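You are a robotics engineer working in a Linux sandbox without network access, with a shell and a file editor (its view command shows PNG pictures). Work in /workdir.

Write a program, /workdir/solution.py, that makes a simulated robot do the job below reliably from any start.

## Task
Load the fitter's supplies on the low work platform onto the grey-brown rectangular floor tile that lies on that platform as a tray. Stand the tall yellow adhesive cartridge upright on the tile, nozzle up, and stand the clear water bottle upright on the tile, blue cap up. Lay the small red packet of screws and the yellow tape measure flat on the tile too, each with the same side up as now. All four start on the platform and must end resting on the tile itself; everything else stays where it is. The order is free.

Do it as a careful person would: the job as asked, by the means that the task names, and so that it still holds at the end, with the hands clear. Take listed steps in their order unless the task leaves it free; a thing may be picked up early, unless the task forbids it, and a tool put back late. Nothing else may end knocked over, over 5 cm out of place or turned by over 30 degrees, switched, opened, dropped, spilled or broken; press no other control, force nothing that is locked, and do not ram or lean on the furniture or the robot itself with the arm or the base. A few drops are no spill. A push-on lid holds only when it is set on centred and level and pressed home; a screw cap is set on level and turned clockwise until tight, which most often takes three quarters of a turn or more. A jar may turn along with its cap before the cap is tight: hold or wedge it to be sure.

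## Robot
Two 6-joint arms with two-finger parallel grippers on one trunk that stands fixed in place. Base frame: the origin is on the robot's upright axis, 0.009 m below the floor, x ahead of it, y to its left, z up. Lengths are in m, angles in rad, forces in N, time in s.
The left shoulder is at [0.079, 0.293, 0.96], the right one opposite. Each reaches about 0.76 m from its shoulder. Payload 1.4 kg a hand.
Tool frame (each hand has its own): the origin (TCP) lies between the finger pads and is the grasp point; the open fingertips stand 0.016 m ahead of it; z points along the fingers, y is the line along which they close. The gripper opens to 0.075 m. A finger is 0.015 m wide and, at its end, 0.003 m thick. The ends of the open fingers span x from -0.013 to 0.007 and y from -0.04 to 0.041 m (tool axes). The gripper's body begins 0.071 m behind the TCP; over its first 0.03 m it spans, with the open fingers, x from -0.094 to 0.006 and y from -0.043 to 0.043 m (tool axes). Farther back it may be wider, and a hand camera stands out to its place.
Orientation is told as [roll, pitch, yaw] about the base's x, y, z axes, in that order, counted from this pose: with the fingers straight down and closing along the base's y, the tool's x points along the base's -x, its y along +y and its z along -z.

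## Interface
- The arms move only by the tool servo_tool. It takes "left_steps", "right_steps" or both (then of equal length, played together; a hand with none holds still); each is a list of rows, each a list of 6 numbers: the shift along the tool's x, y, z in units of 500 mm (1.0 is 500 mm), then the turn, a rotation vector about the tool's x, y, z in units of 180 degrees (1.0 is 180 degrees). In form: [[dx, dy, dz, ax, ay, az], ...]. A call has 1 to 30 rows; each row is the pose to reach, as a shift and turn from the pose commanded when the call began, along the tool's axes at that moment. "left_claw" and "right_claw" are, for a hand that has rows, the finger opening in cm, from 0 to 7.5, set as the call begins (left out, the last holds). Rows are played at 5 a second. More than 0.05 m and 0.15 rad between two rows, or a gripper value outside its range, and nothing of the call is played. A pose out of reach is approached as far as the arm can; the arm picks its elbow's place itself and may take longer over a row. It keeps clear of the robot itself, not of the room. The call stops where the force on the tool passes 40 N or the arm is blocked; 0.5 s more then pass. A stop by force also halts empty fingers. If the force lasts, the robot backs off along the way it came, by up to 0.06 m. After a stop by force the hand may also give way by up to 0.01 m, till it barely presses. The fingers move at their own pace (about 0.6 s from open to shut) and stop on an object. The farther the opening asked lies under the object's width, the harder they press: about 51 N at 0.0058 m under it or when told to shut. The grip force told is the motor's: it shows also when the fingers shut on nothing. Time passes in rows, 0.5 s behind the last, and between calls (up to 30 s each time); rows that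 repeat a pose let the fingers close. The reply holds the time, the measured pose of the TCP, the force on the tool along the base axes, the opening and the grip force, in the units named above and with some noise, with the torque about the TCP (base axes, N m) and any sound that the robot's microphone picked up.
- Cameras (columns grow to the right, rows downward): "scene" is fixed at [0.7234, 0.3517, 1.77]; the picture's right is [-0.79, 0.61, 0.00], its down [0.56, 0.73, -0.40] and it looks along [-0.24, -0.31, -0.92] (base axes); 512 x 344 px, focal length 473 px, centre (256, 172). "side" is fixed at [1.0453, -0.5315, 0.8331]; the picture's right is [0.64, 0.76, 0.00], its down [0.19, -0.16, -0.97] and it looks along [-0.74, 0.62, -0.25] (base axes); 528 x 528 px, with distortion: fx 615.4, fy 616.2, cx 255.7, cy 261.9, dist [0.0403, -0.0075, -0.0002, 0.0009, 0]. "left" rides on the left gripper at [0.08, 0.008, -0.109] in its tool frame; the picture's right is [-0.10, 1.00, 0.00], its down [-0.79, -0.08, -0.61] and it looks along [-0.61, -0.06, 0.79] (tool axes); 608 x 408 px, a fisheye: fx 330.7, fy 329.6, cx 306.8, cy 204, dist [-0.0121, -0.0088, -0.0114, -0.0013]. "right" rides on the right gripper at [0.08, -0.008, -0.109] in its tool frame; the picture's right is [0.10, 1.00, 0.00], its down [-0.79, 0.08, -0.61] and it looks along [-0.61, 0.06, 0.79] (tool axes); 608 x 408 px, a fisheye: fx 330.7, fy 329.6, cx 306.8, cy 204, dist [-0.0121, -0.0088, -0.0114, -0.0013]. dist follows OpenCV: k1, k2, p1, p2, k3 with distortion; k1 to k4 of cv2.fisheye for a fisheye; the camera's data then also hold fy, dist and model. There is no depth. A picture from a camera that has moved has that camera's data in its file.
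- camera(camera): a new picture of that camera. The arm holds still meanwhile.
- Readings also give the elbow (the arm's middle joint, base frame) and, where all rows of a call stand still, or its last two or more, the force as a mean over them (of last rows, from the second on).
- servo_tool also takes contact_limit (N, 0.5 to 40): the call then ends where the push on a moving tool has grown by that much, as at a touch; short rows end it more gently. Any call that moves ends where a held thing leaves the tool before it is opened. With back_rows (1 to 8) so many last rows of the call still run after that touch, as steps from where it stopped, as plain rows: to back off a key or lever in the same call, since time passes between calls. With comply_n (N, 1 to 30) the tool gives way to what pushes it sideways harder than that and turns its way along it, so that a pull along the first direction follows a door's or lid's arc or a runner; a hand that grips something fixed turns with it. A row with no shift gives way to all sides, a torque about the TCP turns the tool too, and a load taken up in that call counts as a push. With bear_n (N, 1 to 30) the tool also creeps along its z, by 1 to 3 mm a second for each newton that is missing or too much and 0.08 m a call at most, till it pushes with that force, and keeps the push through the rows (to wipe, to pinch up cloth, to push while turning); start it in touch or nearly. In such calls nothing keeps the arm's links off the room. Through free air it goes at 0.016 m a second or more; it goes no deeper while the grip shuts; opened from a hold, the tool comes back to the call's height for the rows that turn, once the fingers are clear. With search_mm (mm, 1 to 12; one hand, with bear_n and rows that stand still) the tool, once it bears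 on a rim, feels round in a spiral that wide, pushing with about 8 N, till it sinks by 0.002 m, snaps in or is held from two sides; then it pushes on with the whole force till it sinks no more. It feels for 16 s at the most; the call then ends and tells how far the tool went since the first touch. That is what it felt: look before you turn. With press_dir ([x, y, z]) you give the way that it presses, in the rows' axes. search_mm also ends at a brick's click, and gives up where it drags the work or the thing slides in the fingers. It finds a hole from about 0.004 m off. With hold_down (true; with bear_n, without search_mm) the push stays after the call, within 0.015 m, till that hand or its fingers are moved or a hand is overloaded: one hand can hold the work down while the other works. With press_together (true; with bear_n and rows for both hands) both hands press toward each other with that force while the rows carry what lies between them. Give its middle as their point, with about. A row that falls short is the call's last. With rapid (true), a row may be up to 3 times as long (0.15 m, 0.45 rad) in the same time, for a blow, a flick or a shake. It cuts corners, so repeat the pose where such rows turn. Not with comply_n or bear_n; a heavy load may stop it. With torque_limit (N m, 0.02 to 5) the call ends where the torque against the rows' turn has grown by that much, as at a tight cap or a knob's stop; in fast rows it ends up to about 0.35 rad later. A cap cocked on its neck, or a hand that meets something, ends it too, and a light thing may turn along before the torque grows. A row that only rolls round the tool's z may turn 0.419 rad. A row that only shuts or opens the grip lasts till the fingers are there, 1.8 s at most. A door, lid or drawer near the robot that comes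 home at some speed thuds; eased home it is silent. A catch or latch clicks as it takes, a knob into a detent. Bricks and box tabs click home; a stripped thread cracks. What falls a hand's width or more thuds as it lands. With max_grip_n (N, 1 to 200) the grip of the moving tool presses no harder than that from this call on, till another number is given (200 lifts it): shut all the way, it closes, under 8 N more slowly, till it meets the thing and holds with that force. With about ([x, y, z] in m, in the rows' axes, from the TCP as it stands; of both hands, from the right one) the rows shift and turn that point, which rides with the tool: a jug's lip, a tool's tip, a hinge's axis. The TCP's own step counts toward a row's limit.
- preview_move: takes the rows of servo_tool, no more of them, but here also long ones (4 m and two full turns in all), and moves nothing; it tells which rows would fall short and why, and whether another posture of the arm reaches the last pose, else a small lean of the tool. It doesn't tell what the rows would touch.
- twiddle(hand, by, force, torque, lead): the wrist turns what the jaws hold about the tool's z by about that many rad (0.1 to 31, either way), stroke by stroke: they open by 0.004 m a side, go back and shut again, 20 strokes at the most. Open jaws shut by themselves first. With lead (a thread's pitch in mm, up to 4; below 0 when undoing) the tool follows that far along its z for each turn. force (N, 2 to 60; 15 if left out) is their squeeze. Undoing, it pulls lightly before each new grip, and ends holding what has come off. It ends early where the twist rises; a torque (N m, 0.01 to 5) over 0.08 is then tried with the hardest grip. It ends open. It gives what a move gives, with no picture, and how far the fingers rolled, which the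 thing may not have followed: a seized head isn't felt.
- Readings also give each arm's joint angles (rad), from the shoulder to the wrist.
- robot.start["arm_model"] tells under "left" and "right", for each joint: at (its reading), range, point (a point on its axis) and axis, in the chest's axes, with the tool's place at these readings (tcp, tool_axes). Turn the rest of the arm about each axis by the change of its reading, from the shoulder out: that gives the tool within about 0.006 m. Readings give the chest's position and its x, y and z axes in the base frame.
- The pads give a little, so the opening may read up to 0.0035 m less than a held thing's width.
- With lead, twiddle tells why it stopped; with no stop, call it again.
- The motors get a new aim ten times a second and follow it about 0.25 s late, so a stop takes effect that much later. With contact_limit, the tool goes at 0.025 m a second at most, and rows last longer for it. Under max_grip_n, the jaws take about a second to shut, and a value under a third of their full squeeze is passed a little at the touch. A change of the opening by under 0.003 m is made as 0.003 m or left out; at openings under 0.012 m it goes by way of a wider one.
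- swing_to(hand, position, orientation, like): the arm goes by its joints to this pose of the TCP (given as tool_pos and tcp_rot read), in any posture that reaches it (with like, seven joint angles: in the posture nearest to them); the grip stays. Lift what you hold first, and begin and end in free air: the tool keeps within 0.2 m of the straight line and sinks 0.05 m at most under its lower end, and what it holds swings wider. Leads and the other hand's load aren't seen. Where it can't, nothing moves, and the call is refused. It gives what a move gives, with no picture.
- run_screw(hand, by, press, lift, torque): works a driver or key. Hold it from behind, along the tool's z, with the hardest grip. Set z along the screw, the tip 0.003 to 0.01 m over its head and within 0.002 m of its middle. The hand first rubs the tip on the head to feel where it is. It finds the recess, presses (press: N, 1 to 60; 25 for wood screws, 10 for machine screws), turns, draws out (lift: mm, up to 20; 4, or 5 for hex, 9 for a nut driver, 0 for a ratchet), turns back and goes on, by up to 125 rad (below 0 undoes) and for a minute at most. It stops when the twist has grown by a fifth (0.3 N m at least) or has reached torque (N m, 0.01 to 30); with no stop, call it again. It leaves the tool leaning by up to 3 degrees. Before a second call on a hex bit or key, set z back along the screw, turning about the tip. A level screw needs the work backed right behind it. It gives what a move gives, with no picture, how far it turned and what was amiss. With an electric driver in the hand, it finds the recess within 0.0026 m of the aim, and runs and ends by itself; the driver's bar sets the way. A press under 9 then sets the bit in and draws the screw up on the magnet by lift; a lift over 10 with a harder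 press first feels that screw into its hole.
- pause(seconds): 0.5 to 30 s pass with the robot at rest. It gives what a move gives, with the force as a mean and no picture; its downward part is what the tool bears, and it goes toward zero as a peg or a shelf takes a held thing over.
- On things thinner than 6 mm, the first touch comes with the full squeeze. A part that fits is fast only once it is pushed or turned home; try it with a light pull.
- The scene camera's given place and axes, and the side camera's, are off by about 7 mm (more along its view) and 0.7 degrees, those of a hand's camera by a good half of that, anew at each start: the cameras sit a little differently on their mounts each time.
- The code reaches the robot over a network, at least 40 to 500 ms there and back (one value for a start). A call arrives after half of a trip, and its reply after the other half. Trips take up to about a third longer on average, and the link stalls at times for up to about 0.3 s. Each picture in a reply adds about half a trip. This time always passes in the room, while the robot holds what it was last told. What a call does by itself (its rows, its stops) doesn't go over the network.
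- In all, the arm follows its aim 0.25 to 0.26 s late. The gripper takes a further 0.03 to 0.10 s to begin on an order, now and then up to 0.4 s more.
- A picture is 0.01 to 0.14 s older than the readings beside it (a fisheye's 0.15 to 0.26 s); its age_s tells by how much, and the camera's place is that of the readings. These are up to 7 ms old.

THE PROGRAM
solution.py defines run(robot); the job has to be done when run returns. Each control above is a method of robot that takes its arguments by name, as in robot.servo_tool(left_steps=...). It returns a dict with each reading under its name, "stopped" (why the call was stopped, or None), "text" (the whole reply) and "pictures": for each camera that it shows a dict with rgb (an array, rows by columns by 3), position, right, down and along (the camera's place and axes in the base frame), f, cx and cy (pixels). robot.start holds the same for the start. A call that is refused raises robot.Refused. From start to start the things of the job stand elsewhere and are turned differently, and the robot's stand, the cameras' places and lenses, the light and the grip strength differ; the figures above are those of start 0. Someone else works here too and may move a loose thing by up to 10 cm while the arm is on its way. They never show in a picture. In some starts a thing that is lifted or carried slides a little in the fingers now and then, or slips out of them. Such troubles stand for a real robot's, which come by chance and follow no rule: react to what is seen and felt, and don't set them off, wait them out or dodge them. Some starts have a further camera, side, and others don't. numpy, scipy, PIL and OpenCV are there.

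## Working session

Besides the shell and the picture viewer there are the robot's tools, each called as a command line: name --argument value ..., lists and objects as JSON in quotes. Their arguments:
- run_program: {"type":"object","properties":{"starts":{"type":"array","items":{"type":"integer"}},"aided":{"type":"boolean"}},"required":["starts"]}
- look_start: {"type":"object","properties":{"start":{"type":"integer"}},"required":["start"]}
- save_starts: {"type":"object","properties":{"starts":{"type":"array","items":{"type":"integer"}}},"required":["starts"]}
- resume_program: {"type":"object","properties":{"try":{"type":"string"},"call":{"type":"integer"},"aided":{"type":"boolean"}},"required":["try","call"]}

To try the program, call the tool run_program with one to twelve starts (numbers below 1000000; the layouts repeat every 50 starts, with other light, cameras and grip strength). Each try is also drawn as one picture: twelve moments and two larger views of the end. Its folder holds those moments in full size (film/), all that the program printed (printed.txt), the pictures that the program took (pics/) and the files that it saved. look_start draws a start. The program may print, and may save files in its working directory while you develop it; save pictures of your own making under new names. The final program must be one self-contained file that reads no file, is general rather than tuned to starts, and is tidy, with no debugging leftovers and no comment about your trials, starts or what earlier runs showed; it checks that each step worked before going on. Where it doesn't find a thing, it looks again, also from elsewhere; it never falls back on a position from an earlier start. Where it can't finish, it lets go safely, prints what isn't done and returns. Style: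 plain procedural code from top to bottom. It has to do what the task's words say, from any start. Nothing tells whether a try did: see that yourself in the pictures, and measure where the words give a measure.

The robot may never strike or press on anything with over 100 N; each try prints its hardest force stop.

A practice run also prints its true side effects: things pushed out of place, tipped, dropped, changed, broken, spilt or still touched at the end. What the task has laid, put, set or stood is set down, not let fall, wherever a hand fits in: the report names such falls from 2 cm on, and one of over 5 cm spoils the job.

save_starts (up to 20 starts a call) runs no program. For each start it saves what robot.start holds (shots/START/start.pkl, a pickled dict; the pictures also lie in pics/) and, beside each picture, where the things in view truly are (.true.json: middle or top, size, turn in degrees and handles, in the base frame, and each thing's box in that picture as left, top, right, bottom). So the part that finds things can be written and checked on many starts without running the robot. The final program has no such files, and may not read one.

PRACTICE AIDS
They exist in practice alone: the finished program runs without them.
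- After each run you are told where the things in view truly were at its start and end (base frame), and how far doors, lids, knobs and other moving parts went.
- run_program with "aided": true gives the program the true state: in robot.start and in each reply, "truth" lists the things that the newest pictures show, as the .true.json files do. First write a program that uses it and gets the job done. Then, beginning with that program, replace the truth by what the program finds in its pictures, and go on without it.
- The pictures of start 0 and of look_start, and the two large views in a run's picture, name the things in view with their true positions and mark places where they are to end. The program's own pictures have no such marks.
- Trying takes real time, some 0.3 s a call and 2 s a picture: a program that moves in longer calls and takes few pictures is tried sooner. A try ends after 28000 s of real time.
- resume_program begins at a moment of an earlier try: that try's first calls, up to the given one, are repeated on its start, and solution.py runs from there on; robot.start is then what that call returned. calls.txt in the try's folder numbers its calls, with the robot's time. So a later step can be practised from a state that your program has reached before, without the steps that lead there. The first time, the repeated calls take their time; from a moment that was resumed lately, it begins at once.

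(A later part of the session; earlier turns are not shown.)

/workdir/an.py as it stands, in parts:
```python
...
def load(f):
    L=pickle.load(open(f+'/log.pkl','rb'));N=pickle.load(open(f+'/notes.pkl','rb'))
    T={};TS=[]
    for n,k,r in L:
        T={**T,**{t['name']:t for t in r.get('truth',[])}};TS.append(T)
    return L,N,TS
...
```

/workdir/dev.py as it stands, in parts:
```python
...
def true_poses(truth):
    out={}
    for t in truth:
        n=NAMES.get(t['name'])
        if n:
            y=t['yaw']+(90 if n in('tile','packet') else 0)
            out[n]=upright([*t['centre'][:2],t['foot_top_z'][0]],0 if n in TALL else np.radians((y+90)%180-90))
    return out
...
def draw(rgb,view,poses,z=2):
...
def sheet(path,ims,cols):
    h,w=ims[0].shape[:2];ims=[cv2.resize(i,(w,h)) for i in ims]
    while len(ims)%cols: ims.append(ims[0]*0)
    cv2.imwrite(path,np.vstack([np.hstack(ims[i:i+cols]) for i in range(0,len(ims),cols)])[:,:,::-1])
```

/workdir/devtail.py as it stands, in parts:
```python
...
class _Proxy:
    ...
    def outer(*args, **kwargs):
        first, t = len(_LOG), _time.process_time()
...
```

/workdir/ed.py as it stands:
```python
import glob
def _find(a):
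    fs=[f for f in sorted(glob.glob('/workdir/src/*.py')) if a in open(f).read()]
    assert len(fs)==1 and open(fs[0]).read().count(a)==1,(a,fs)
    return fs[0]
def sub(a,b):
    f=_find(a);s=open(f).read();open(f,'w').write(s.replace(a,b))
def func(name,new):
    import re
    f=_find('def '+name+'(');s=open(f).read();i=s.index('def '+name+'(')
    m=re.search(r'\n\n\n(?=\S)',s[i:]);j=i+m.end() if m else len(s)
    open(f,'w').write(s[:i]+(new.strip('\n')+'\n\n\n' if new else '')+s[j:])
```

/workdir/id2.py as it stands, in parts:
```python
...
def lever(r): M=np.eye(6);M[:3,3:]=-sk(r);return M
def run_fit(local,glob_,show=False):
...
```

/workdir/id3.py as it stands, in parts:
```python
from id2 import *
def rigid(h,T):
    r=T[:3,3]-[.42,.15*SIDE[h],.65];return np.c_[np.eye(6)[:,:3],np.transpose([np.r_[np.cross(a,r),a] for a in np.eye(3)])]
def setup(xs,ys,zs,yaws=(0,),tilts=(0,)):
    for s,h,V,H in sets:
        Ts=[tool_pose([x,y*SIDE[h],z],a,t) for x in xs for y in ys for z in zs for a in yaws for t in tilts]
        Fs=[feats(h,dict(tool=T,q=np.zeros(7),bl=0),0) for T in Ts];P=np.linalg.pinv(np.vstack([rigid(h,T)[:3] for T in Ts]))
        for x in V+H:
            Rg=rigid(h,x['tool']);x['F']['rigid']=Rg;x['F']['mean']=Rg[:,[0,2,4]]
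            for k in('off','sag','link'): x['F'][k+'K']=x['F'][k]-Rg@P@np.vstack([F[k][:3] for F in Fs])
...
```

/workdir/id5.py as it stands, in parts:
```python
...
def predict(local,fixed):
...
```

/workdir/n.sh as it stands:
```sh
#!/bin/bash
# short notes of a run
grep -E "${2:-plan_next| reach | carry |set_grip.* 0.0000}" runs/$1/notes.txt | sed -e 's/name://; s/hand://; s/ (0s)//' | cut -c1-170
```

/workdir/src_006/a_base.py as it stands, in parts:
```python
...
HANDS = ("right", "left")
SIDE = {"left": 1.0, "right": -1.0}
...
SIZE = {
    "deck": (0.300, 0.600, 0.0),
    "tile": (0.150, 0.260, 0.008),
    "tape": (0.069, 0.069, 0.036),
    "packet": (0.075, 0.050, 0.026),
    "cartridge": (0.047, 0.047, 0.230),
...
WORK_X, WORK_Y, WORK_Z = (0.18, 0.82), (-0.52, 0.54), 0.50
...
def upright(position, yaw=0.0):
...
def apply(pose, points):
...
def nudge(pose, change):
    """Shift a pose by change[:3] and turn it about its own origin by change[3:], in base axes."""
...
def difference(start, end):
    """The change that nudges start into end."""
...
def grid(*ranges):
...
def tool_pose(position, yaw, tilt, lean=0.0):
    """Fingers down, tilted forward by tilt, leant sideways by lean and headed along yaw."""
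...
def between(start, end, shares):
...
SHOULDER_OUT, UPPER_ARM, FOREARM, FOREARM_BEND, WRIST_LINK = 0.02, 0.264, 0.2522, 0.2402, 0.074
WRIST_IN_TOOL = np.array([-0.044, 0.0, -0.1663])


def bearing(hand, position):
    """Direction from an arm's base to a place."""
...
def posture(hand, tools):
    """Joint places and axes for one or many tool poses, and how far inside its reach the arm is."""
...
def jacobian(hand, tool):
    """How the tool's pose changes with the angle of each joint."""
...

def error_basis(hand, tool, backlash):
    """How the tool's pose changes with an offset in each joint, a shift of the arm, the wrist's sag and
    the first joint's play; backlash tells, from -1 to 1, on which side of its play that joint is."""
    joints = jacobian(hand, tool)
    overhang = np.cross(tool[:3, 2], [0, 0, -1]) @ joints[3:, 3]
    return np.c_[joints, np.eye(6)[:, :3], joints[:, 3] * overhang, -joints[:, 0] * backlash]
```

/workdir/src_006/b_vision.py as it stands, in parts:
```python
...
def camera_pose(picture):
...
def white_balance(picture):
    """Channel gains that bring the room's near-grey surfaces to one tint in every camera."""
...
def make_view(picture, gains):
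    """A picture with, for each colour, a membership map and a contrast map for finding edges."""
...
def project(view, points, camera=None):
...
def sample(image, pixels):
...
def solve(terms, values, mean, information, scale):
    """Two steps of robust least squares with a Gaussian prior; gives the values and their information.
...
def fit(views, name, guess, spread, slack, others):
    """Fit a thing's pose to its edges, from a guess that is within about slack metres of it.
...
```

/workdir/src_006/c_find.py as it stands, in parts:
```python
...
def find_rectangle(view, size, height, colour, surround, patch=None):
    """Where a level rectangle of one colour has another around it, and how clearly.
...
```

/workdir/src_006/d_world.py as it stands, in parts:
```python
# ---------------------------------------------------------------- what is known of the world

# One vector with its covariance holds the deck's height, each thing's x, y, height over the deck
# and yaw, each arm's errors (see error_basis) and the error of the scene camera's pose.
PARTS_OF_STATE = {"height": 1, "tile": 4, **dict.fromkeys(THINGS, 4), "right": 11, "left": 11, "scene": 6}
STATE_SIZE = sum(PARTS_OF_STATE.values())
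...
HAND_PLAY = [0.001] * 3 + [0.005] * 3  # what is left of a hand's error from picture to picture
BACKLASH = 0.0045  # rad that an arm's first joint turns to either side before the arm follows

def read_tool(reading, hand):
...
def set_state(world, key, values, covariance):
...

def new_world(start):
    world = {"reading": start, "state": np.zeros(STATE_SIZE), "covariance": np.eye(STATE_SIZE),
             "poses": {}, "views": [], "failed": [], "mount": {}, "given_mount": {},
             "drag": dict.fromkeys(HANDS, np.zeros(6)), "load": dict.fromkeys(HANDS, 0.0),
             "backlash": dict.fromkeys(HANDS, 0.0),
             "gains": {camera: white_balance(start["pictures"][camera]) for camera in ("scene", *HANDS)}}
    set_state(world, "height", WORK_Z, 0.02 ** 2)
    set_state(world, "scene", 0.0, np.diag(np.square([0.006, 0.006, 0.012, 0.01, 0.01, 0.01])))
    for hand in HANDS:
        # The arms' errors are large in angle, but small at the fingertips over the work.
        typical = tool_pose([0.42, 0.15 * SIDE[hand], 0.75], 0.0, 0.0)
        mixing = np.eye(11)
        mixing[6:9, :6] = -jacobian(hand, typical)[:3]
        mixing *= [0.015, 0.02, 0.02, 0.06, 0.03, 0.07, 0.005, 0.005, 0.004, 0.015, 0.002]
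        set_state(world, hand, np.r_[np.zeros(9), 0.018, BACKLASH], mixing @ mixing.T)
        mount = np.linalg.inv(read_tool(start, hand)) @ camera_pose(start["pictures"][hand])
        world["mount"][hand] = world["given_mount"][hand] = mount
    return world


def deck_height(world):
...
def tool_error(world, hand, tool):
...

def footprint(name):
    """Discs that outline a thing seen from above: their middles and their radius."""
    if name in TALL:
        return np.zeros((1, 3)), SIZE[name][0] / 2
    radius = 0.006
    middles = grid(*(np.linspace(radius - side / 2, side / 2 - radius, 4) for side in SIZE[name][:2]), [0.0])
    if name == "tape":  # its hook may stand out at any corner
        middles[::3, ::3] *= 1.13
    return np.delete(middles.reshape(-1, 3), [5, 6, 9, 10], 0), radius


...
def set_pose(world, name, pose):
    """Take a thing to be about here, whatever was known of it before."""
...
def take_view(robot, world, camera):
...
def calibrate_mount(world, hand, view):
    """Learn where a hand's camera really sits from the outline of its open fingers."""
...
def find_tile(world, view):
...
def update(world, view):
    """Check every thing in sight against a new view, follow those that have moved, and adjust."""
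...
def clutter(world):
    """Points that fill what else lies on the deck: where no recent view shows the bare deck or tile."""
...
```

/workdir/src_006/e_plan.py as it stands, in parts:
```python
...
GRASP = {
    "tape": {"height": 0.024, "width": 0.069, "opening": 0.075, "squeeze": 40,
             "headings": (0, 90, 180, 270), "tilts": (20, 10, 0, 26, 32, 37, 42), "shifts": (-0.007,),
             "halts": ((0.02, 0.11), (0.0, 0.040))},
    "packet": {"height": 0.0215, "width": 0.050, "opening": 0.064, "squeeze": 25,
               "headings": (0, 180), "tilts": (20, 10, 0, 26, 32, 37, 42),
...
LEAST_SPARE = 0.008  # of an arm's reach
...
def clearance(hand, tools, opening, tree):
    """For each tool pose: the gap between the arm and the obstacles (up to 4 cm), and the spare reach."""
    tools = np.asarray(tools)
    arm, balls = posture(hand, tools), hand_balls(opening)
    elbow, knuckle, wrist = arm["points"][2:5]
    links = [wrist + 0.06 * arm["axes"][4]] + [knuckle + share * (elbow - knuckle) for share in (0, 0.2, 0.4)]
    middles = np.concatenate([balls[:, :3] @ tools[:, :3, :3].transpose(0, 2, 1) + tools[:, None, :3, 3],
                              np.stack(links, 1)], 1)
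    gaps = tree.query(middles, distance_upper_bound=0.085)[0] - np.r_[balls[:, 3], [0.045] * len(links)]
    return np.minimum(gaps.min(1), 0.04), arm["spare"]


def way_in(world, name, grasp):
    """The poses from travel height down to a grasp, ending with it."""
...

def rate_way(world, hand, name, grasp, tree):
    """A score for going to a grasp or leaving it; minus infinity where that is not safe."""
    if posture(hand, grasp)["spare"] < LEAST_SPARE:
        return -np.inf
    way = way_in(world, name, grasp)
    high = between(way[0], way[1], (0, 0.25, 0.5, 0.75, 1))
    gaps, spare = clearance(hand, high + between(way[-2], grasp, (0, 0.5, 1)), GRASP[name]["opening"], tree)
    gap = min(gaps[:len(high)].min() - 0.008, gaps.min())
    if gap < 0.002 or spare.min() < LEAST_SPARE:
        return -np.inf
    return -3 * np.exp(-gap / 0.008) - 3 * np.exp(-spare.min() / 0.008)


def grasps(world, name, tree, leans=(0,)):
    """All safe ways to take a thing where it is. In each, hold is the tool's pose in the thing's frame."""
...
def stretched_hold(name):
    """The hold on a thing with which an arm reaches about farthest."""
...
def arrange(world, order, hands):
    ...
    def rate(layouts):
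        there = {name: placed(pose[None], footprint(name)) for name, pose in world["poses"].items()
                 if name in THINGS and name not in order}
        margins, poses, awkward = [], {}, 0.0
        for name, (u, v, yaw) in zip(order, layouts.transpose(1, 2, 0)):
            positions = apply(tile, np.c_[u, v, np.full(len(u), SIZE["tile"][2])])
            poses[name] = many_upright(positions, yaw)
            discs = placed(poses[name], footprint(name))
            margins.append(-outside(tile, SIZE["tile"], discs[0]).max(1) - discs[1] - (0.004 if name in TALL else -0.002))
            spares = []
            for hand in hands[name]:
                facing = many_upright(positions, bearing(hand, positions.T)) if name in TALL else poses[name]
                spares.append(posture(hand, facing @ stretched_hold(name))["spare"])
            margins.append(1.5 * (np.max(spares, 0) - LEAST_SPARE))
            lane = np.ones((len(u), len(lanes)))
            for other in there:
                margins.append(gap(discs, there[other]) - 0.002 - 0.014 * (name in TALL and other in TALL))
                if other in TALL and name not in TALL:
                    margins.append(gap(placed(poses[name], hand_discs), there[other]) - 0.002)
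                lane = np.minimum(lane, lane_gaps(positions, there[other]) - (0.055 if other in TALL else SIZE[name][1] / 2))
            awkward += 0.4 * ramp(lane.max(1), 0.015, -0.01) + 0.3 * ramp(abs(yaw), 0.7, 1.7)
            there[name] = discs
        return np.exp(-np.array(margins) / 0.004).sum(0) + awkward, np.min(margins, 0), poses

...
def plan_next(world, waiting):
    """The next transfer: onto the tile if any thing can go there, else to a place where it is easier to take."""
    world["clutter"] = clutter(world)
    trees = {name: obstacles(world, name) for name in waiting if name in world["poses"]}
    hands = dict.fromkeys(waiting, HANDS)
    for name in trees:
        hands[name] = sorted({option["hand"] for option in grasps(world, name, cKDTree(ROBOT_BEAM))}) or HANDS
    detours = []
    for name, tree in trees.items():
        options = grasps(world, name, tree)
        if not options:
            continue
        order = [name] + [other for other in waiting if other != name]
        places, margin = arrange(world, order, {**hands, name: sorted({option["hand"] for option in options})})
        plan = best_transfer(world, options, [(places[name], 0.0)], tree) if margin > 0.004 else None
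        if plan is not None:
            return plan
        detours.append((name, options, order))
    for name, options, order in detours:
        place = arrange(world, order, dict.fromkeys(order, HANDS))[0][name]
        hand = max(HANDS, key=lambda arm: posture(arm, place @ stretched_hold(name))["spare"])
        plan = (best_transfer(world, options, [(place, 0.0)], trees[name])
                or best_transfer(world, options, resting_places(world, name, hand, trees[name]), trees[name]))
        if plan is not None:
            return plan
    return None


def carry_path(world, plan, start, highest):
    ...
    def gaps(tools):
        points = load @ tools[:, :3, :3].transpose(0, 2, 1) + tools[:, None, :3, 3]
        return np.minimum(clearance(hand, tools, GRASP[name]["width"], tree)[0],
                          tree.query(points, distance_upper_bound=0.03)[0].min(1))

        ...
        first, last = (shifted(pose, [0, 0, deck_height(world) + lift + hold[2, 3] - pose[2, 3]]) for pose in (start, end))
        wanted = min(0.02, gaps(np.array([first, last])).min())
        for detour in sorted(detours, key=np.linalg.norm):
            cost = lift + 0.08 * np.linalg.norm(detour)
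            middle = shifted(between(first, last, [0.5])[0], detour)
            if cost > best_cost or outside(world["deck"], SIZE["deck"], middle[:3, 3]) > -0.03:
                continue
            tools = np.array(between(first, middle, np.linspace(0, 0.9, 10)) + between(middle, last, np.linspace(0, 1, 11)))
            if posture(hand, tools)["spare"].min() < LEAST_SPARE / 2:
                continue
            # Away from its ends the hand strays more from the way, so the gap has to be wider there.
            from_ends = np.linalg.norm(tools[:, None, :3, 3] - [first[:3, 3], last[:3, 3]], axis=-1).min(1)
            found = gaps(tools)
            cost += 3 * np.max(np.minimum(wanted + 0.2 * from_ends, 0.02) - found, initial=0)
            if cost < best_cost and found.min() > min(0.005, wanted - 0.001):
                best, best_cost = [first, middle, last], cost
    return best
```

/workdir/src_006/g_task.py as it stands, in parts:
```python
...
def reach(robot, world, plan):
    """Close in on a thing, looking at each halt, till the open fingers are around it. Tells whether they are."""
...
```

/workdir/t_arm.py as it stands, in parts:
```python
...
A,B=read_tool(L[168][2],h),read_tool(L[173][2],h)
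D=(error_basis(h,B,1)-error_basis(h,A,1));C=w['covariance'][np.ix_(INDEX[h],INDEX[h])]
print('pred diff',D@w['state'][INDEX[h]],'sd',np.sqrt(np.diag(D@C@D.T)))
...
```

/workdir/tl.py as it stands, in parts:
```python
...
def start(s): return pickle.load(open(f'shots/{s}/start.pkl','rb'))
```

```bash
cd /workdir && cat > id6.py <<'EOF'
from id3 import *
setup((.32,.50),(.14,.46),(.66,.80))
local={'offK':[.01,.007,.012,.045,.03,.055],'rigid':[.001]*3+[.003]*3,'bl1':[.0007]};fixed={'bl1':[.0022],'sagK':[.032,-.015,.06,.23,0]}
for s,h,V,H in sets:
    if H: print(s,h[0],'min q3',[min(x['q'][3] for x in H if x['i0']==i0) for i0 in sorted({x['i0'] for x in H})],end='; ')
s,h,V,H=[x for x in sets if x[:2]==(8,'left')][0]
sd=np.r_[np.concatenate(list(local.values())),[.001]*3,[.003]*3];nl=len(sd)-6
fx=lambda x:sum(x['F'][k]@v for k,v in fixed.items());A=[];y=[]
for x in V:
    tt=x['tt']=x['cam']@np.linalg.inv(x['mount']);M=lever(tt[:3,3]-x['cam'][:3,3]);W=np.linalg.inv(np.linalg.cholesky(M@x['cov']@M.T*2+np.diag(np.square([.0007]*3+[.003]*3))))
    A.append(W@np.hstack([x['F'][k] for k in [*local,'tool','toolrot']]));y.append(W@(difference(x['tool'],tt)-fx(x)))
A,y=np.vstack(A),np.concatenate(y);p=np.linalg.solve(A.T@A+np.diag(1/sd**2),A.T@y)[:nl];print('\n',p)
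T=lambda x:nudge(x['tool'],np.hstack([x['F'][k] for k in local])@p+fx(x))
for x in V[:9]: print(x['i'],x['q'],(difference(x['tt'],T(x))*1000).round())
G=[x for x in H if x['i0']==303];rel=apply(np.linalg.inv(T(G[0])),G[0]['c'])
for x in G: print(x['i'],x['q'],((apply(T(x),rel)-x['c'])*1000).round())
EOF
python id6.py
```

```text
10 r min q3 [1.141, 1.988, 1.169]; 10 l min q3 [0.983]; 12 r min q3 [1.026, 0.845, 0.929]; 12 l min q3 [0.984, 1.124]; 13 r min q3 [1.0, 0.974, 0.998]; 13 l min q3 [1.035, 1.1]; 17 r min q3 [0.923, 1.702, 1.15, 1.063]; 17 l min q3 [1.187]; 8 r min q3 [1.178, 2.079]; 8 l min q3 [0.274, 0.511]; 
 [-0.      0.0017  0.0017 -0.0694 -0.0316  0.0431 -0.001   0.0001  0.0003 -0.0018  0.0007  0.      0.0002]
17 [0.607, 0.623, 0.0, 1.501, 0.941, 1.611, 0.436] [ 2.  1. -1. -2.  1.  4.]
19 [0.693, 0.991, 0.0, 1.023, 1.124, 1.571, -0.271] [ 0. -1. -0. -0.  5.  1.]
155 [0.271, 1.159, 0.0, 1.569, 0.124, 1.159, -0.799] [  0.  -0.   0.   1. -13.  -0.]
157 [0.302, 1.417, 0.0, 1.36, 0.059, 1.162, -0.771] [ 1. -0.  0.  1.  5. -4.]
199 [0.586, 0.696, 0.0, 1.347, 1.08, 1.625, 0.449] [ 1. -2. -2.  2.  1.  7.]
207 [0.286, 1.143, 0.0, 1.618, 0.058, 1.183, -0.717] [ 0. -0.  1.  1. -5.  1.]
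212 [0.314, 1.407, 0.0, 1.403, -0.003, 1.204, -0.684] [ 1. -1.  1.  2.  4. -3.]
255 [0.586, 0.691, 0.0, 1.358, 1.073, 1.628, 0.447] [ 2. -3. -2.  7.  3.  5.]
263 [0.262, 1.127, 0.0, 1.674, 0.009, 1.201, -0.675] [ 1. -0.  1.  1. -0. -4.]
306 [0.291, 1.422, 0.0, 1.452, -0.086, 1.208, -0.649] [ 0. -0.  0.]
308 [0.525, 1.309, 0.0, 1.953, -0.609, 1.543, -0.044] [-1. -1.  0.]
309 [0.635, 1.789, 0.0, 0.515, 0.377, 1.822, 0.426] [-8. -3.  7.]
311 [0.625, 1.77, 0.0, 0.576, 0.356, 1.824, 0.426] [-7. -3.  6.]
313 [0.625, 1.799, 0.0, 0.511, 0.368, 1.827, 0.429] [-8. -4.  7.]
320 [0.52, 1.323, 0.0, 1.932, -0.578, 1.543, -0.04] [-1. -1. -1.]
321 [0.518, 1.314, 0.0, 1.936, -0.602, 1.538, -0.04] [-1. -0. -1.]
322 [0.293, 1.412, 0.0, 1.428, -0.066, 1.222, -0.639] [-1. -0. -0.]
323 [0.288, 1.424, 0.0, 1.431, -0.056, 1.216, -0.646] [-1. -0. -1.]
325 [0.288, 1.452, 0.0, 1.415, -0.077, 1.216, -0.646] [-1. -1. -1.]
326 [0.288, 1.48, 0.0, 1.389, -0.077, 1.216, -0.641] [-1. -1. -1.]
```

```bash
cd /workdir && python - <<'EOF'
s=open('id3.py').read()
s=s.replace("tilts=(0,)):","tilts=(0,),lam=0,wr=1):").replace("Rg=rigid(h,x['tool']);","J=x['F']['off'];W=np.diag([1,1,1,wr*wr,wr*wr,wr*wr]);Rg=J@np.linalg.solve(J.T@W@J+lam**2*np.eye(6),J.T@W@rigid(h,x['tool']));")
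open('id3.py','w').write(s)
s=open('id5.py').read()
open('id5.py','w').write(s[:s.index("for s,h,V,H in sets:\n    Jt")])
EOF
cat > id7.py <<'EOF'
from id5 import *
o=[.01,.007,.012,.045,.03,.055]
for lam,wr in ((0,1),(.01,1),(.02,1),(.03,1),(.04,1),(.05,1),(.02,.3),(.03,.3)):
    setup((.32,.50),(.14,.46),(.66,.80),lam=lam,wr=wr);print(lam,wr,end=' ')
    run_fit({'offK':o,'rigid':[.001]*3+[.003]*3,'bl1':[.0007]},{'bl1':[.01],'sagK':[.3]*5,'sign':[.02]*2})
    predict({'offK':o,'rigid':[.001]*3+[.003]*3,'bl1':[.0007]},{'bl1':[.0022],'sagK':[.032,-.015,.06,.23,0]})
EOF
python id7.py | sed "s/\['offK.*'sign'\]//"
```

```text
0 1  chi2 784 evidence 2167 n 1737 [ 0.0024  0.0313 -0.0139  0.0599  0.1566 -0.0054  0.0014 -0.    ]
[  1   1   3   2   1   3   3   2   3   1   2   3   1   2   1   2   1   2   3   2   1 653  12] 30.64
0.01 1  chi2 706 evidence 2077 n 1737 [ 0.0023  0.0321 -0.0147  0.0598  0.1658 -0.0232  0.0014  0.0001]
[ 1  1  3  2  1  3  3  2  3  1  2  3  1  2  1  2  1  2  3  2  1 12 11] 2.75
0.02 1  chi2 683 evidence 2052 n 1737 [ 0.0024  0.0322 -0.0143  0.0601  0.1693 -0.0265  0.0014 -0.    ]
[ 1  1  3  2  1  3  3  2  3  1  2  3  1  2  1  2  1  2  3  2  1 11 10] 2.65
0.03 1  chi2 695 evidence 2062 n 1737 [ 0.0024  0.0323 -0.0138  0.0602  0.1748 -0.0278  0.0015 -0.0001]
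[ 2  1  3  2  1  3  3  2  3  1  2  3  1  2  1  2  1  2  3  2  1 11 10] 2.67
0.04 1  chi2 733 evidence 2098 n 1737 [ 0.0024  0.0323 -0.0136  0.0604  0.1827 -0.0272  0.0014 -0.0003]
[ 2  1  3  2  2  3  3  2  3  1  2  3  1  2  1  2  1  2  3  2  1 11 10] 2.76
0.05 1  chi2 784 evidence 2148 n 1737 [ 0.0024  0.0323 -0.0136  0.0604  0.1925 -0.0254  0.0014 -0.0004]
[ 2  1  3  2  2  4  4  2  3  1  2  3  2  2  1  2  1  2  3  2  1 11 11] 2.89
0.02 0.3  chi2 668 evidence 2037 n 1737 [ 0.0024  0.0322 -0.0148  0.0597  0.1702 -0.0312  0.0015  0.    ]
[ 1  1  3  2  1  3  3  2  3  1  2  3  1  2  1  2  1  2  3  2  1 11 10] 2.66
0.03 0.3  chi2 673 evidence 2040 n 1737 [ 0.0024  0.0325 -0.0147  0.0592  0.1733 -0.0346  0.0015 -0.0001]
[ 2  1  3  2  1  3  3  2  3  1  2  3  1  2  1  2  1  2  2  2  1 11 10] 2.67
```

```bash
cd /workdir && cat > t1.py <<'EOF'
from an import *
ims=[]
for s,I,col in ((12,(110,112),'yellow'),(13,(80,88),'yellow'),(8,(127,133),'blue'),(10,(171,178),'red'),(17,(238,244),'red')):
    L,N,TS=load('runs/006_start%d'%s)
    for i in I:
        while L[i][0]!='camera': i+=1
        h=L[i][1]['camera'];p=L[i][2]['pictures'][h];v=make_view(p,white_balance(L[0][2]['pictures'][h]))
        a=(255*(p['rgb']/255)**.7).astype(np.uint8)[60:340,200:410];b=cv2.cvtColor((255*v['colours'][col][0][60:340,200:410]).astype(np.uint8),cv2.COLOR_GRAY2RGB)
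        ims+=[a,b]
sheet('v/p.png',ims,8)
EOF
python t1.py
```

```text
(no output)
```

View /workdir/v/p.png

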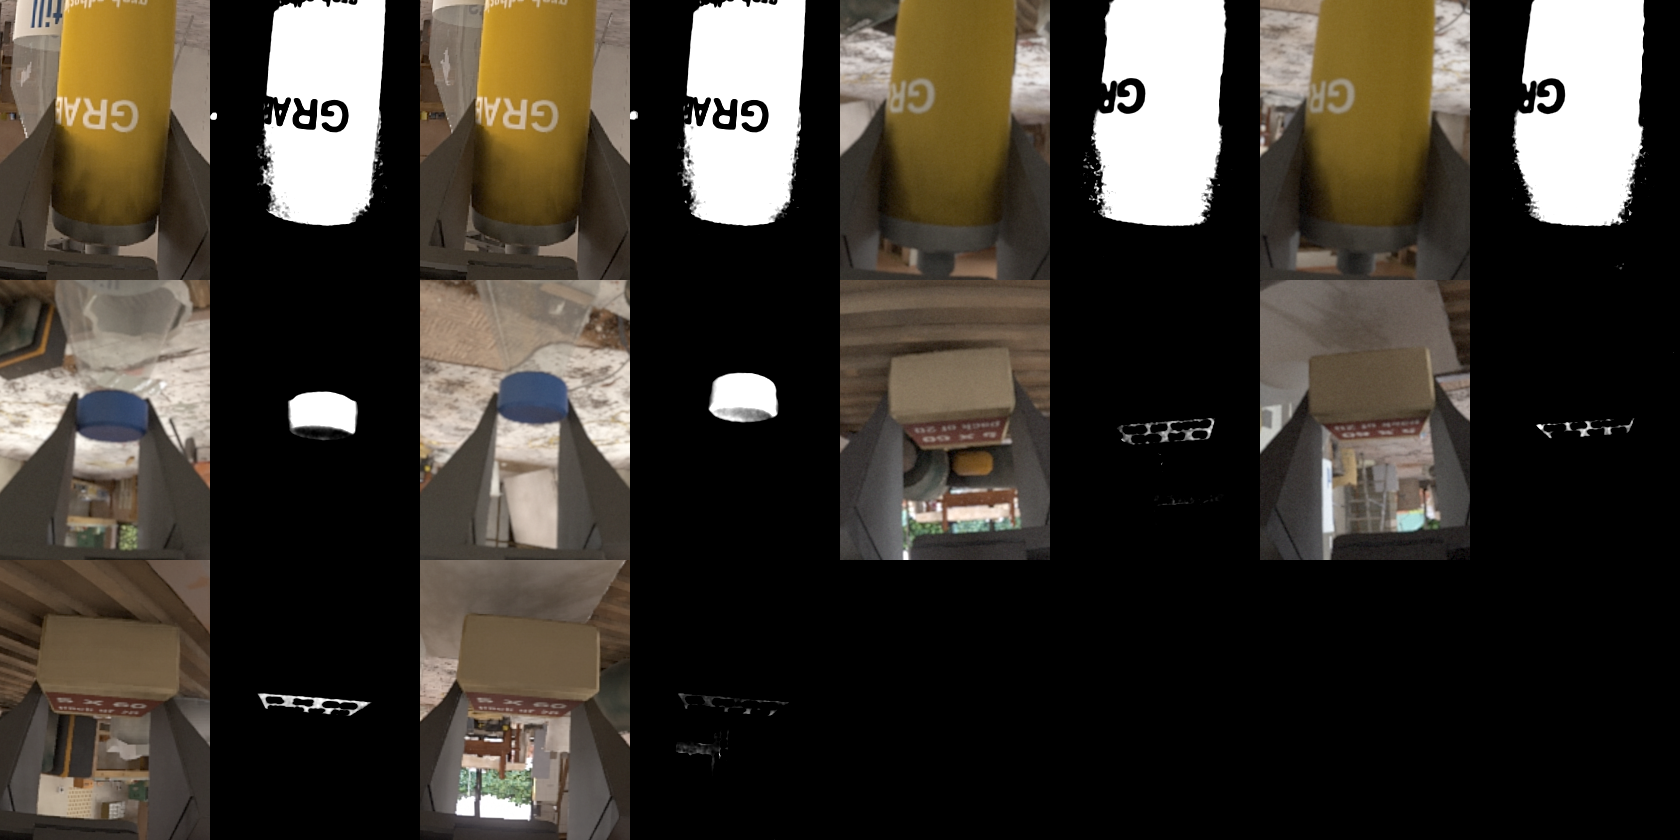

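```bash
cd /workdir && python ev.py '004*' '005*' | tr ';' '\n' | grep -E '^00|MOVED|STOP' | cut -c1-90; ./n.sh 006_start7 . | sed -n '5,32p' | cut -c1-230; python an.py 006_start7 20 24
```

```text
004_start0 37-51 taR w68 t2,0 d1
005_start1 35-47 taR w70 t1,1 d1
005_start2 28 MOVED ta [ 21. -22.   0.] tilt 0 tcp-dist 53
 171 MOVED ca [125.  -9. -88.] tilt 90 tcp-dist 732
005_start3 36-49 caR w47 t1,1 d1
 208 MOVED ta [-3. -4.  0.] tilt 0 tcp-dist 38
005_start4 35-48 taR w70 t1,1 d1
 125 MOVED bo [-4.  0.  0.] tilt 0 tcp-dist 71
005_start5 36-48 taR w68 t1,1 d0
005_start6 37-50 taR w68 t1,1 d1
 51 MOVED ta [-6.  0.  0.] tilt 0 tcp-dist 39
 204 MOVED ta [-8.  4.  0.] tilt 0 tcp-dist 72
 204 MOVED pa [-11.   2.   0.] tilt 0 tcp-dist 38
20-19 carry_path tape [361 -63 530 y39 t37] 0.1000 -> ([361 -63 558 y39 t37] [462 -124 558 y18 t37] [563 -184 558 y-3 t37])
20-19 plan_next (tape cartridge bottle packet) -> {tape right hold:[-7 0 24 y-0 t37] score:-0.6826 target:[570 -185 514 y-3 t0]} (3s)
24-24 look scene -> view(bo[393 143 506 y0 t0] ca[366 42 506 y0 t0] ta[366 -59 506 y39 t0] pa[492 149 509 y167 t0] ti[544 -98 505 y-3 t0])
20-24 reach tape -> False
20-24 transfer tape -> None
26-26 look right -> view(ca[366 42 507 y-0 t0] ta[365 -58 507 y39 t0] ti[545 -98 505 y-3 t0])
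29-29 look scene -> view(bo[393 143 505 y-0 t0] ca[366 43 506 y-0 t0] ta[366 -59 506 y39 t0] pa[493 150 505 y166 t0] ti[544 -98 506 y-3 t0])
25-29 survey ((right [374 -118 866 y10 t5])) -> None
30-29 unfinished  -> (tape cartridge bottle packet)
30-29 carry_path tape [371 -64 530 y129 t32] 0.1000 -> ([371 -64 558 y129 t32] [467 -125 558 y63 t32] [564 -185 558 y-3 t32])
30-29 plan_next (tape cartridge bottle packet) -> {tape right hold:[-0 -7 24 y90 t32] score:-1.4374 target:[571 -186 513 y-93 t0]} (3s)
33-33 look scene -> view(bo[393 143 505 y0 t0] ca[366 42 506 y0 t0] ta[366 -59 506 y39 t0] ti[544 -98 505 y-3 t0])
35-35 look right -> view(ca[366 43 506 y-0 t0] ta[365 -58 507 y40 t0] pa[493 151 507 y-15 t0])
30-35 reach tape -> False
30-36 transfer tape -> None
38-38 look right -> view(ta[366 -61 507 y39 t0] ti[545 -102 505 y-4 t0])
41-41 look scene -> view(bo[393 143 505 y-0 t0] ca[366 42 506 y-0 t0] ta[366 -59 507 y39 t0] pa[492 149 509 y166 t0] ti[543 -99 506 y-3 t0])
37-41 survey ((right [374 -118 866 y10 t5])) -> None
42-41 unfinished  -> (tape cartridge bottle packet)
42-41 carry_path tape [360 -63 530 y39 t42] 0.1000 -> ([360 -63 558 y39 t42] [461 -125 558 y18 t42] [562 -186 558 y-3 t42])
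42-41 plan_next (tape cartridge bottle packet) -> {tape right hold:[-7 0 24 y-0 t42] score:-2.4208 target:[569 -186 514 y-3 t0]} (3s)
44-44 look scene -> view(bo[393 143 506 y0 t0] ca[366 42 506 y0 t0] ta[365 -59 506 y39 t0] ti[543 -99 506 y-3 t0])
46-46 look right -> view(ca[366 42 505 y-0 t0] ta[364 -58 506 y39 t0] ti[547 -98 503 y-3 t0])
48-48 look right -> view(ca[366 42 505 y0 t0] ta[363 -58 506 y38 t0])
42-48 reach tape -> False
42-50 transfer tape -> None
52-52 look right -> view(ca[366 41 507 y0 t0] ta[365 -59 506 y40 t0] ti[544 -98 505 y-3 t0])
55-55 look scene -> view(bo[393 143 506 y-0 t0] ca[366 43 505 y-0 t0] ta[366 -59 506 y39 t0] ti[543 -99 506 y-3 t0])
20 l 16 cmd [-231.5  107.5    2.3] pos [373.4 296.  846.6] F [3.3, 0.4, -0.2] w 75.1 
21 l 13 cmd [-219.    95.1   19.1] pos [283.6 515.2 858.1] F [-1.7, -2.2, 0.8] w 75.1 
22 r 13 cmd [-90.7 226.2 -15.5] pos [ 374.8 -299.4  849.1] F [-2.6, -0.2, 0.7] w 75.1 
23 r 14 cmd [-140.7  175.   -40.9] pos [361.4 -74.3 817.6] F [0.4, -0.4, 2.1] w 75.1 
24 camera scene
```

```bash
cd /workdir && cat > e1.py <<'EOF'
from ed import *
sub('''WRIST_IN_TOOL = np.array([-0.044, 0.0, -0.1663])
''','''WRIST_IN_TOOL = np.array([-0.044, 0.0, -0.1663])
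HAND_MIDDLE = np.array([-0.035, 0.0, -0.10])
JOINT_SAG = np.array([0.0, 0.032, -0.015, 0.06, 0.23, 0.0])  # rad for each metre that the hand overhangs a joint
''')
func('error_basis','''
def error_basis(hand, tool, backlash):
    """How the tool's pose changes with an offset in each joint, the joints' sag, the first joint's play, and a shift
    and a turn of the whole arm; backlash tells, from -1 to 1, on which side of its play the first joint is."""
    joints = jacobian(hand, tool)
    overhang = -(joints[:3].T + np.cross(joints[3:].T, tool[:3, :3] @ HAND_MIDDLE))[:, 2]
    whole = np.eye(6)
    whole[:3, 3:] = np.cross(np.eye(3), tool[:3, 3] - [0.41, 0.30 * SIDE[hand], 0.70]).T
    return np.c_[joints, joints @ (JOINT_SAG * overhang), -joints[:, 0] * backlash, whole]
''')
sub('"right": 11, "left": 11','"right": 14, "left": 14')
sub('BACKLASH = 0.0045','BACKLASH = 0.0025')
func('new_world','''
def arm_prior(hand):
    """Mean and covariance of an arm's errors: large in angle, but small at the fingertips in front of the arm."""
    places = grid([0.32, 0.50], np.multiply([0.14, 0.46], SIDE[hand]), [0.66, 0.80]).reshape(-1, 3)
    effects = np.vstack([error_basis(hand, tool_pose(place, 0.0, 0.0), 0.0)[:3] for place in places])
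    mixing = np.eye(14)
    mixing[8:, :8] = -np.linalg.lstsq(effects[:, 8:], effects[:, :8], rcond=None)[0]
    spread = mixing * np.r_[0.01, 0.009, 0.014, 0.05, 0.035, 0.07, 0.3, 0.0008, [0.002] * 3, [0.004] * 3]
    return mixing[:, 6:8] @ [1.0, BACKLASH], spread @ spread.T


def new_world(start):
    world = {"reading": start, "state": np.zeros(STATE_SIZE), "covariance": np.eye(STATE_SIZE),
             "poses": {}, "views": [], "failed": [], "mount": {}, "given_mount": {},
             "drag": dict.fromkeys(HANDS, np.zeros(6)), "load": dict.fromkeys(HANDS, 0.0),
             "backlash": dict.fromkeys(HANDS, 0.0), "lost_reach": dict.fromkeys(HANDS, 0.0),
             "gains": {camera: white_balance(start["pictures"][camera]) for camera in ("scene", *HANDS)}}
    set_state(world, "height", WORK_Z, 0.02 ** 2)
    set_state(world, "scene", 0.0, np.diag(np.square([0.006, 0.006, 0.012, 0.01, 0.01, 0.01])))
    for hand in HANDS:
        set_state(world, hand, *arm_prior(hand))
        mount = np.linalg.inv(read_tool(start, hand)) @ camera_pose(start["pictures"][hand])
        world["mount"][hand] = world["given_mount"][hand] = mount
    return world
''')
sub('''def footprint(name):''','''def lost_reach(world, hand):
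    """How much of an arm's reach its errors take away."""
    tool = tool_pose([0.55, 0.05 * SIDE[hand], deck_height(world) + 0.05], -0.45 * SIDE[hand], 0.6)
    commanded = nudge(tool, -tool_error(world, hand, tool))
    return max(posture(hand, tool)["spare"] - posture(hand, commanded)["spare"], 0.0)


def spare_reach(world, hand, tools):
    """How far inside its reach an arm is at one or many true tool poses."""
    return posture(hand, np.asarray(tools))["spare"] - world["lost_reach"][hand]


def footprint(name):''')
sub('''    """For each tool pose: the gap between the arm and the obstacles (up to 4 cm), and the spare reach."""''','''    """For each tool pose, the gap between the arm and the obstacles, up to 4 cm."""''')
sub('''    return np.minimum(gaps.min(1), 0.04), arm["spare"]''','''    return np.minimum(gaps.min(1), 0.04)''')
func('rate_way','''
def rate_way(world, hand, name, grasp, tree):
    """A score for going to a grasp or leaving it; minus infinity where that is not safe."""
    if spare_reach(world, hand, grasp) < LEAST_SPARE:
        return -np.inf
    way = way_in(world, name, grasp)
    high = between(way[0], way[1], (0, 0.25, 0.5, 0.75, 1))
    tools = high + between(way[-2], grasp, (0, 0.5, 1))
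    gaps, spare = clearance(hand, tools, GRASP[name]["opening"], tree), spare_reach(world, hand, tools).min()
    gap = min(gaps[:len(high)].min() - 0.008, gaps.min())
    if gap < 0.002 or spare < LEAST_SPARE:
        return -np.inf
    return -3 * np.exp(-gap / 0.008) - 3 * np.exp(-spare / 0.010)
''')
sub('spares.append(posture(hand, facing @ stretched_hold(name))["spare"])','spares.append(spare_reach(world, hand, facing @ stretched_hold(name)))')
sub('key=lambda arm: posture(arm, place @ stretched_hold(name))["spare"])','key=lambda arm: spare_reach(world, arm, place @ stretched_hold(name)))')
sub('clearance(hand, tools, GRASP[name]["width"], tree)[0],','clearance(hand, tools, GRASP[name]["width"], tree),')
sub('if posture(hand, tools)["spare"].min() < LEAST_SPARE / 2:','if spare_reach(world, hand, tools).min() < LEAST_SPARE / 2:')
sub('''    world["clutter"] = clutter(world)
''','''    world.update(clutter=clutter(world), lost_reach={hand: lost_reach(world, hand) for hand in HANDS})
''')
sub('''# ---------------------------------------------------------------- what is known of the world
''','''# What a hand camera sees of a held thing: the colour, its distance from the thing's axis and the heights around it.
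HELD_FACE = {"tape": ("yellow", 0.028, -0.008, 0.050), "packet": ("red", 0.015, 0.012, 0.042),
             "cartridge": ("yellow", 0.024, 0.150, 0.220), "bottle": ("blue", 0.010, 0.195, 0.235)}


def colour_profile(view, name, hold, drops):
    """A held thing's colour from bottom to top, as sampled if it had slid down by each of these drops."""
    colour, radius, low, high = HELD_FACE[name]
    eye = hold @ view["mount"]
    face = grid([radius], np.linspace(-0.008, 0.008, 9), np.arange(low, high, 0.0005))
    face = apply(upright([0, 0, 0], np.arctan2(eye[1, 3], eye[0, 3])), face) - np.outer(drops, [0, 0, 1])[:, None, None]
    profile = sample(view["colours"][colour][0], project(view, face, eye)).mean(1)
    profile -= profile.mean(1, keepdims=True)
    return profile / (np.linalg.norm(profile, axis=1, keepdims=True) + 0.02)


def slide(first, latest, name, hold):
    """How far a held thing has slid down between two views of the hand camera; None if they don't tell."""
    drops = np.arange(-0.004, 0.050 if name == "cartridge" else 0.022, 0.001)
    likeness = colour_profile(latest, name, hold, drops) @ colour_profile(first, name, hold, [0.0])[0]
    return drops[likeness.argmax()] if likeness.max() > 0.7 else None


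# ---------------------------------------------------------------- what is known of the world
''')
EOF
python e1.py && cat > t_hold.py <<'EOF'
from an import *
for f in sorted(glob.glob('runs/'+sys.argv[1])):
    L,N,TS=load(f);S=pickle.load(open(f+'/snaps.pkl','rb'));out=f[14:]
    for e,n,text,poses,state in N:
        if n=='plan_next' and 'target' in text:
            nm=text.split('name:')[1].split()[0];a=text.split('hold:[')[1].split(']')[0].split();hold=tool_pose(np.array(a[:3],float)/1000,*np.radians([float(a[3][1:]),float(a[4][1:])]))
        if n=='set_grip' and ' 0.0000 ' in text: g=e
        if n=='reach' : g=None
        if n=='transfer' and g:
            out+=' | '+nm[:2];ref=None
            for i in range(g,e):
                if L[i][0]!='camera': continue
                h=L[i][1]['camera'];v=make_view(L[i][2]['pictures'][h],S[i]['gains'][h]);v['mount']=S[i]['mount'][h]
                if ref is None: ref=v;continue
                s=slide(ref,v,nm,hold);out+=' -' if s is None else ' %.0f'%(s*1000+.01)
    print(out)
EOF
python t_hold.py '006*'
```

```text
10 | ta 0 -1 | ca 0 1 | bo 0 2 | pa 0 -
12 | ta 0 -1 | ca 0 2 | bo 0 0 | pa 0 0 | pa 0 0
13 | ta 0 0 | ca 0 0 | bo 0 0 | pa 0 0 | pa 0 0
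17 | ta 0 0 | ca 0 0 | bo 0 0 | pa 0 0 | pa 0 0Traceback (most recent call last):
  File "/workdir/t_hold.py", line 3, in <module>
    L,N,TS=load(f);S=pickle.load(open(f+'/snaps.pkl','rb'));out=f[14:]
                                 ~~~~^^^^^^^^^^^^^^^^^^^^^
FileNotFoundError: [Errno 2] No such file or directory: 'runs/006_start19/snaps.pkl'
```

```bash
cd /workdir && python t_hold.py '006_start[789]'; ./n.sh 006_start19 . | head -12 | cut -c1-200; ./n.sh 006_start17 'first_survey|plan_next| reach |survey' | head -9 | cut -c1-120
```

```text
7 | ta 0 5 5 5 | ta 0 0 | ta 0 0 | ca 0 - | ca 0 5 5 5 | ca 0 0 | bo 0 1 | pa 0 -
8 | ta 0 0 | ca 0 0 | bo 0 8 | pa 0 0 0 0 | pa 2 3 3 5 | pa - | pa 0 0 0 0 | pa 0 0 0 0 | pa 0 0 0 0 | pa 0 0 0 0 | pa 0 0 0 0 | pa 0 - - - | pa - - - - | pa - - - - | pa 0 - 0 0
9 | ta 0 - | ta 3 2 | ca 39 43 | ca 0 11 10 10 | ca 0 0 | bo 0 13 13 13 | bo - | bo 0 5 5 6 | bo 0 5 | pa 0 0
8-7 calibrate_mount right view() -> True
14-13 calibrate_mount left view() -> True
1-20 first_survey 0 -> False (3s)
25-24 calibrate_mount right view() -> True
31-30 calibrate_mount left view() -> True
21-37 first_survey 1 -> True (13s)
38-37 unfinished  -> (tape cartridge bottle packet)
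38-37 carry_path tape [426 -132 515 y41 t42] 0.1000 -> ([426 -132 543 y41 t42] [521 -150 543 y20 t42] [617 -167 543 y-2 t42])
38-37 plan_next (tape cartridge bottle packet) -> {tape right hold:[-7 0 24 y-0 t42] score:-0.6382 target:[624 -167 499 y-2 t0]} (3s)
42-42 look scene -> view(bo[455 114 491 y0 t0] ca[436 -107 494 y0 t0] ta[431 -127 491 y43 t0] pa[576 164 491 y86 t0] ti[595 -80 491 y-1 t0])
38-42 reach tape -> False
38-42 transfer tape -> None
1-19 first_survey 0 -> False (3s)
20-36 first_survey 1 -> False (3s)
37-53 first_survey 2 -> True (12s)
54-53 plan_next (tape cartridge bottle packet) -> {tape right hold:[-7 0 24 y-0 t42] score:-0.6584 target:[631 -153 514 
54-58 reach tape -> False
59-63 survey ((right [432 -171 866 y10 t5])) -> None
64-63 plan_next (tape cartridge bottle packet) -> {tape right hold:[0 7 24 y-90 t37] score:-1.0957 target:[638 -235 514 
64-78 reach tape -> True
100-104 survey ((right [433 -170 867 y10 t5])) -> None
```

```bash
cd /workdir && cat > t1.py <<'EOF'
from an import *
ims=[]
for s in (17,19):
    L,N,TS=load('runs/006_start%d'%s);w=new_world(L[0][2])
    class R:
        def camera(s,camera): return L[s.i][2]
    rb=R()
    def tv(i):
        rb.i=i;w['reading']=[x for x in L[:i] if x[0]!='camera'][-1][2];return take_view(rb,w,L[i][1]['camera'])
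    cams=[i for i in range(len(L)) if L[i][0]=='camera'][:7]
    sc=tv(cams[0]);t=find_tile(w,sc);set_state(w,'height',t[2,3],4e-4);set_pose(w,'tile',t);print(t[:3,3],true_poses(TS[cams[0]].values())['tile'][:3,3])
    for i in (cams[2],cams[3],cams[5],cams[6]):
        v=tv(i);p,score=find_rectangle(v,SIZE["tile"],deck_height(w),"grey","wood");q,m,_=fit([v],"tile",p,[0.03,0.03,0.02,0.05,0.05,0.1],0.015,w["poses"])
        print(s,i,'%.2f %.2f'%(score,m));ims.append(draw(L[i][2]['pictures'][v['camera']]['rgb'],v,{'tile':q},1)[:340,80:530])
sheet('v/p.png',ims,4)
EOF
python t1.py
```

```text
[ 0.5957 -0.1389  0.5061] [ 0.599 -0.149  0.507]
17 9 0.55 1.00
17 11 0.73 1.00
17 17 0.32 0.55
17 19 0.56 0.80
[ 0.5976 -0.0632  0.4931] [ 0.593 -0.083  0.492]
19 10 0.63 1.00
19 12 0.77 1.00
19 18 0.34 0.36
19 20 0.53 0.86
```

View /workdir/v/p.png

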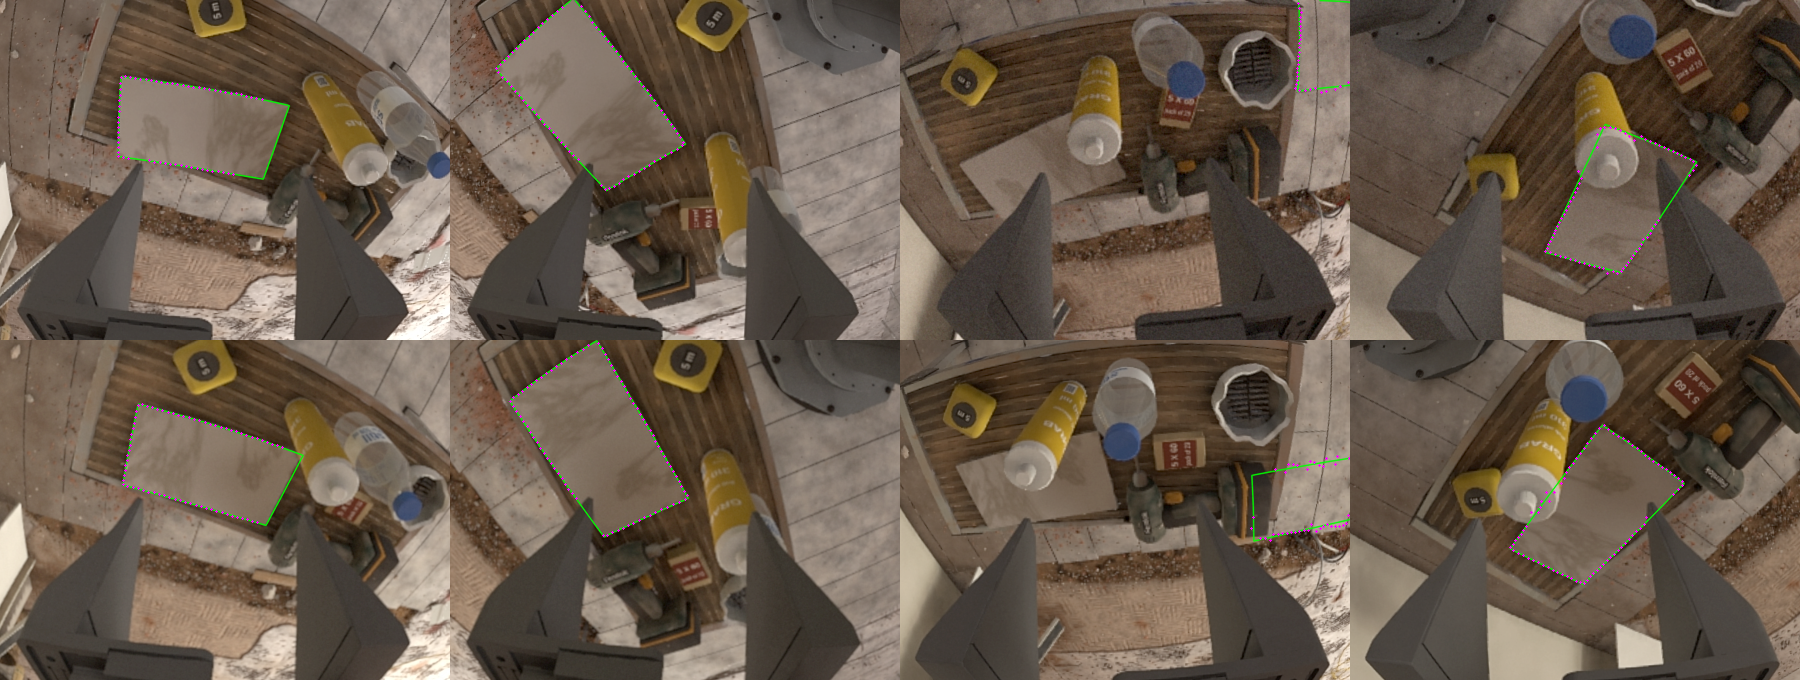

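```bash
cd /workdir && cat > t1.py <<'EOF'
from an import *
ims=[]
for s in (17,19):
    L,N,TS=load('runs/006_start%d'%s);w=new_world(L[0][2]);print(w['gains'])
    class R:
        def camera(s,camera): return L[s.i][2]
    rb=R()
    def tv(i):
        rb.i=i;w['reading']=[x for x in L[:i] if x[0]!='camera'][-1][2];return take_view(rb,w,L[i][1]['camera'])
    cams=[i for i in range(len(L)) if L[i][0]=='camera'][:7]
    sc=tv(cams[0]);t=find_tile(w,sc);set_state(w,'height',t[2,3],4e-4);set_pose(w,'tile',t)
    calibrate_mount(w,'right',tv(cams[1]));calibrate_mount(w,'left',tv(cams[4]))
    for i in (cams[0],cams[5],cams[6]):
        v=tv(i);p,score=find_rectangle(v,SIZE["tile"],deck_height(w),"grey","wood");q,m,_=fit([v],"tile",p,[0.03,0.03,0.02,0.05,0.05,0.1],0.015,w["poses"])
        print(s,i,'%.2f %.2f'%(score,m),q[:3,3]-t[:3,3]);c=v['colours'];ims.append((255*np.dstack([c['wood'][0],c['grey'][0],c['yellow'][0]])*(.4+.6*v['open'][...,None])).astype(np.uint8))
sheet('v/p.png',ims,3)
EOF
python t1.py
```

```text
{'scene': array([0.9504, 1.    , 1.0427]), 'right': array([0.9673, 1.    , 1.0378]), 'left': array([0.9345, 1.    , 1.0447])}
17 5 0.75 1.00 [0.     0.     0.0004]
17 17 0.32 0.46 [-0.0889  0.5503  0.0152]
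17 19 0.57 0.74 [ 0.0122 -0.0245  0.013 ]
{'scene': array([0.9969, 1.    , 1.1017]), 'right': array([0.9632, 1.    , 1.0731]), 'left': array([0.9534, 1.    , 1.0695])}
19 6 0.81 1.00 [ 0.0001 -0.     -0.0004]
19 18 0.36 0.34 [0.1384 0.4724 0.0118]
19 20 0.56 0.88 [-0.0066 -0.0185 -0.005 ]
```

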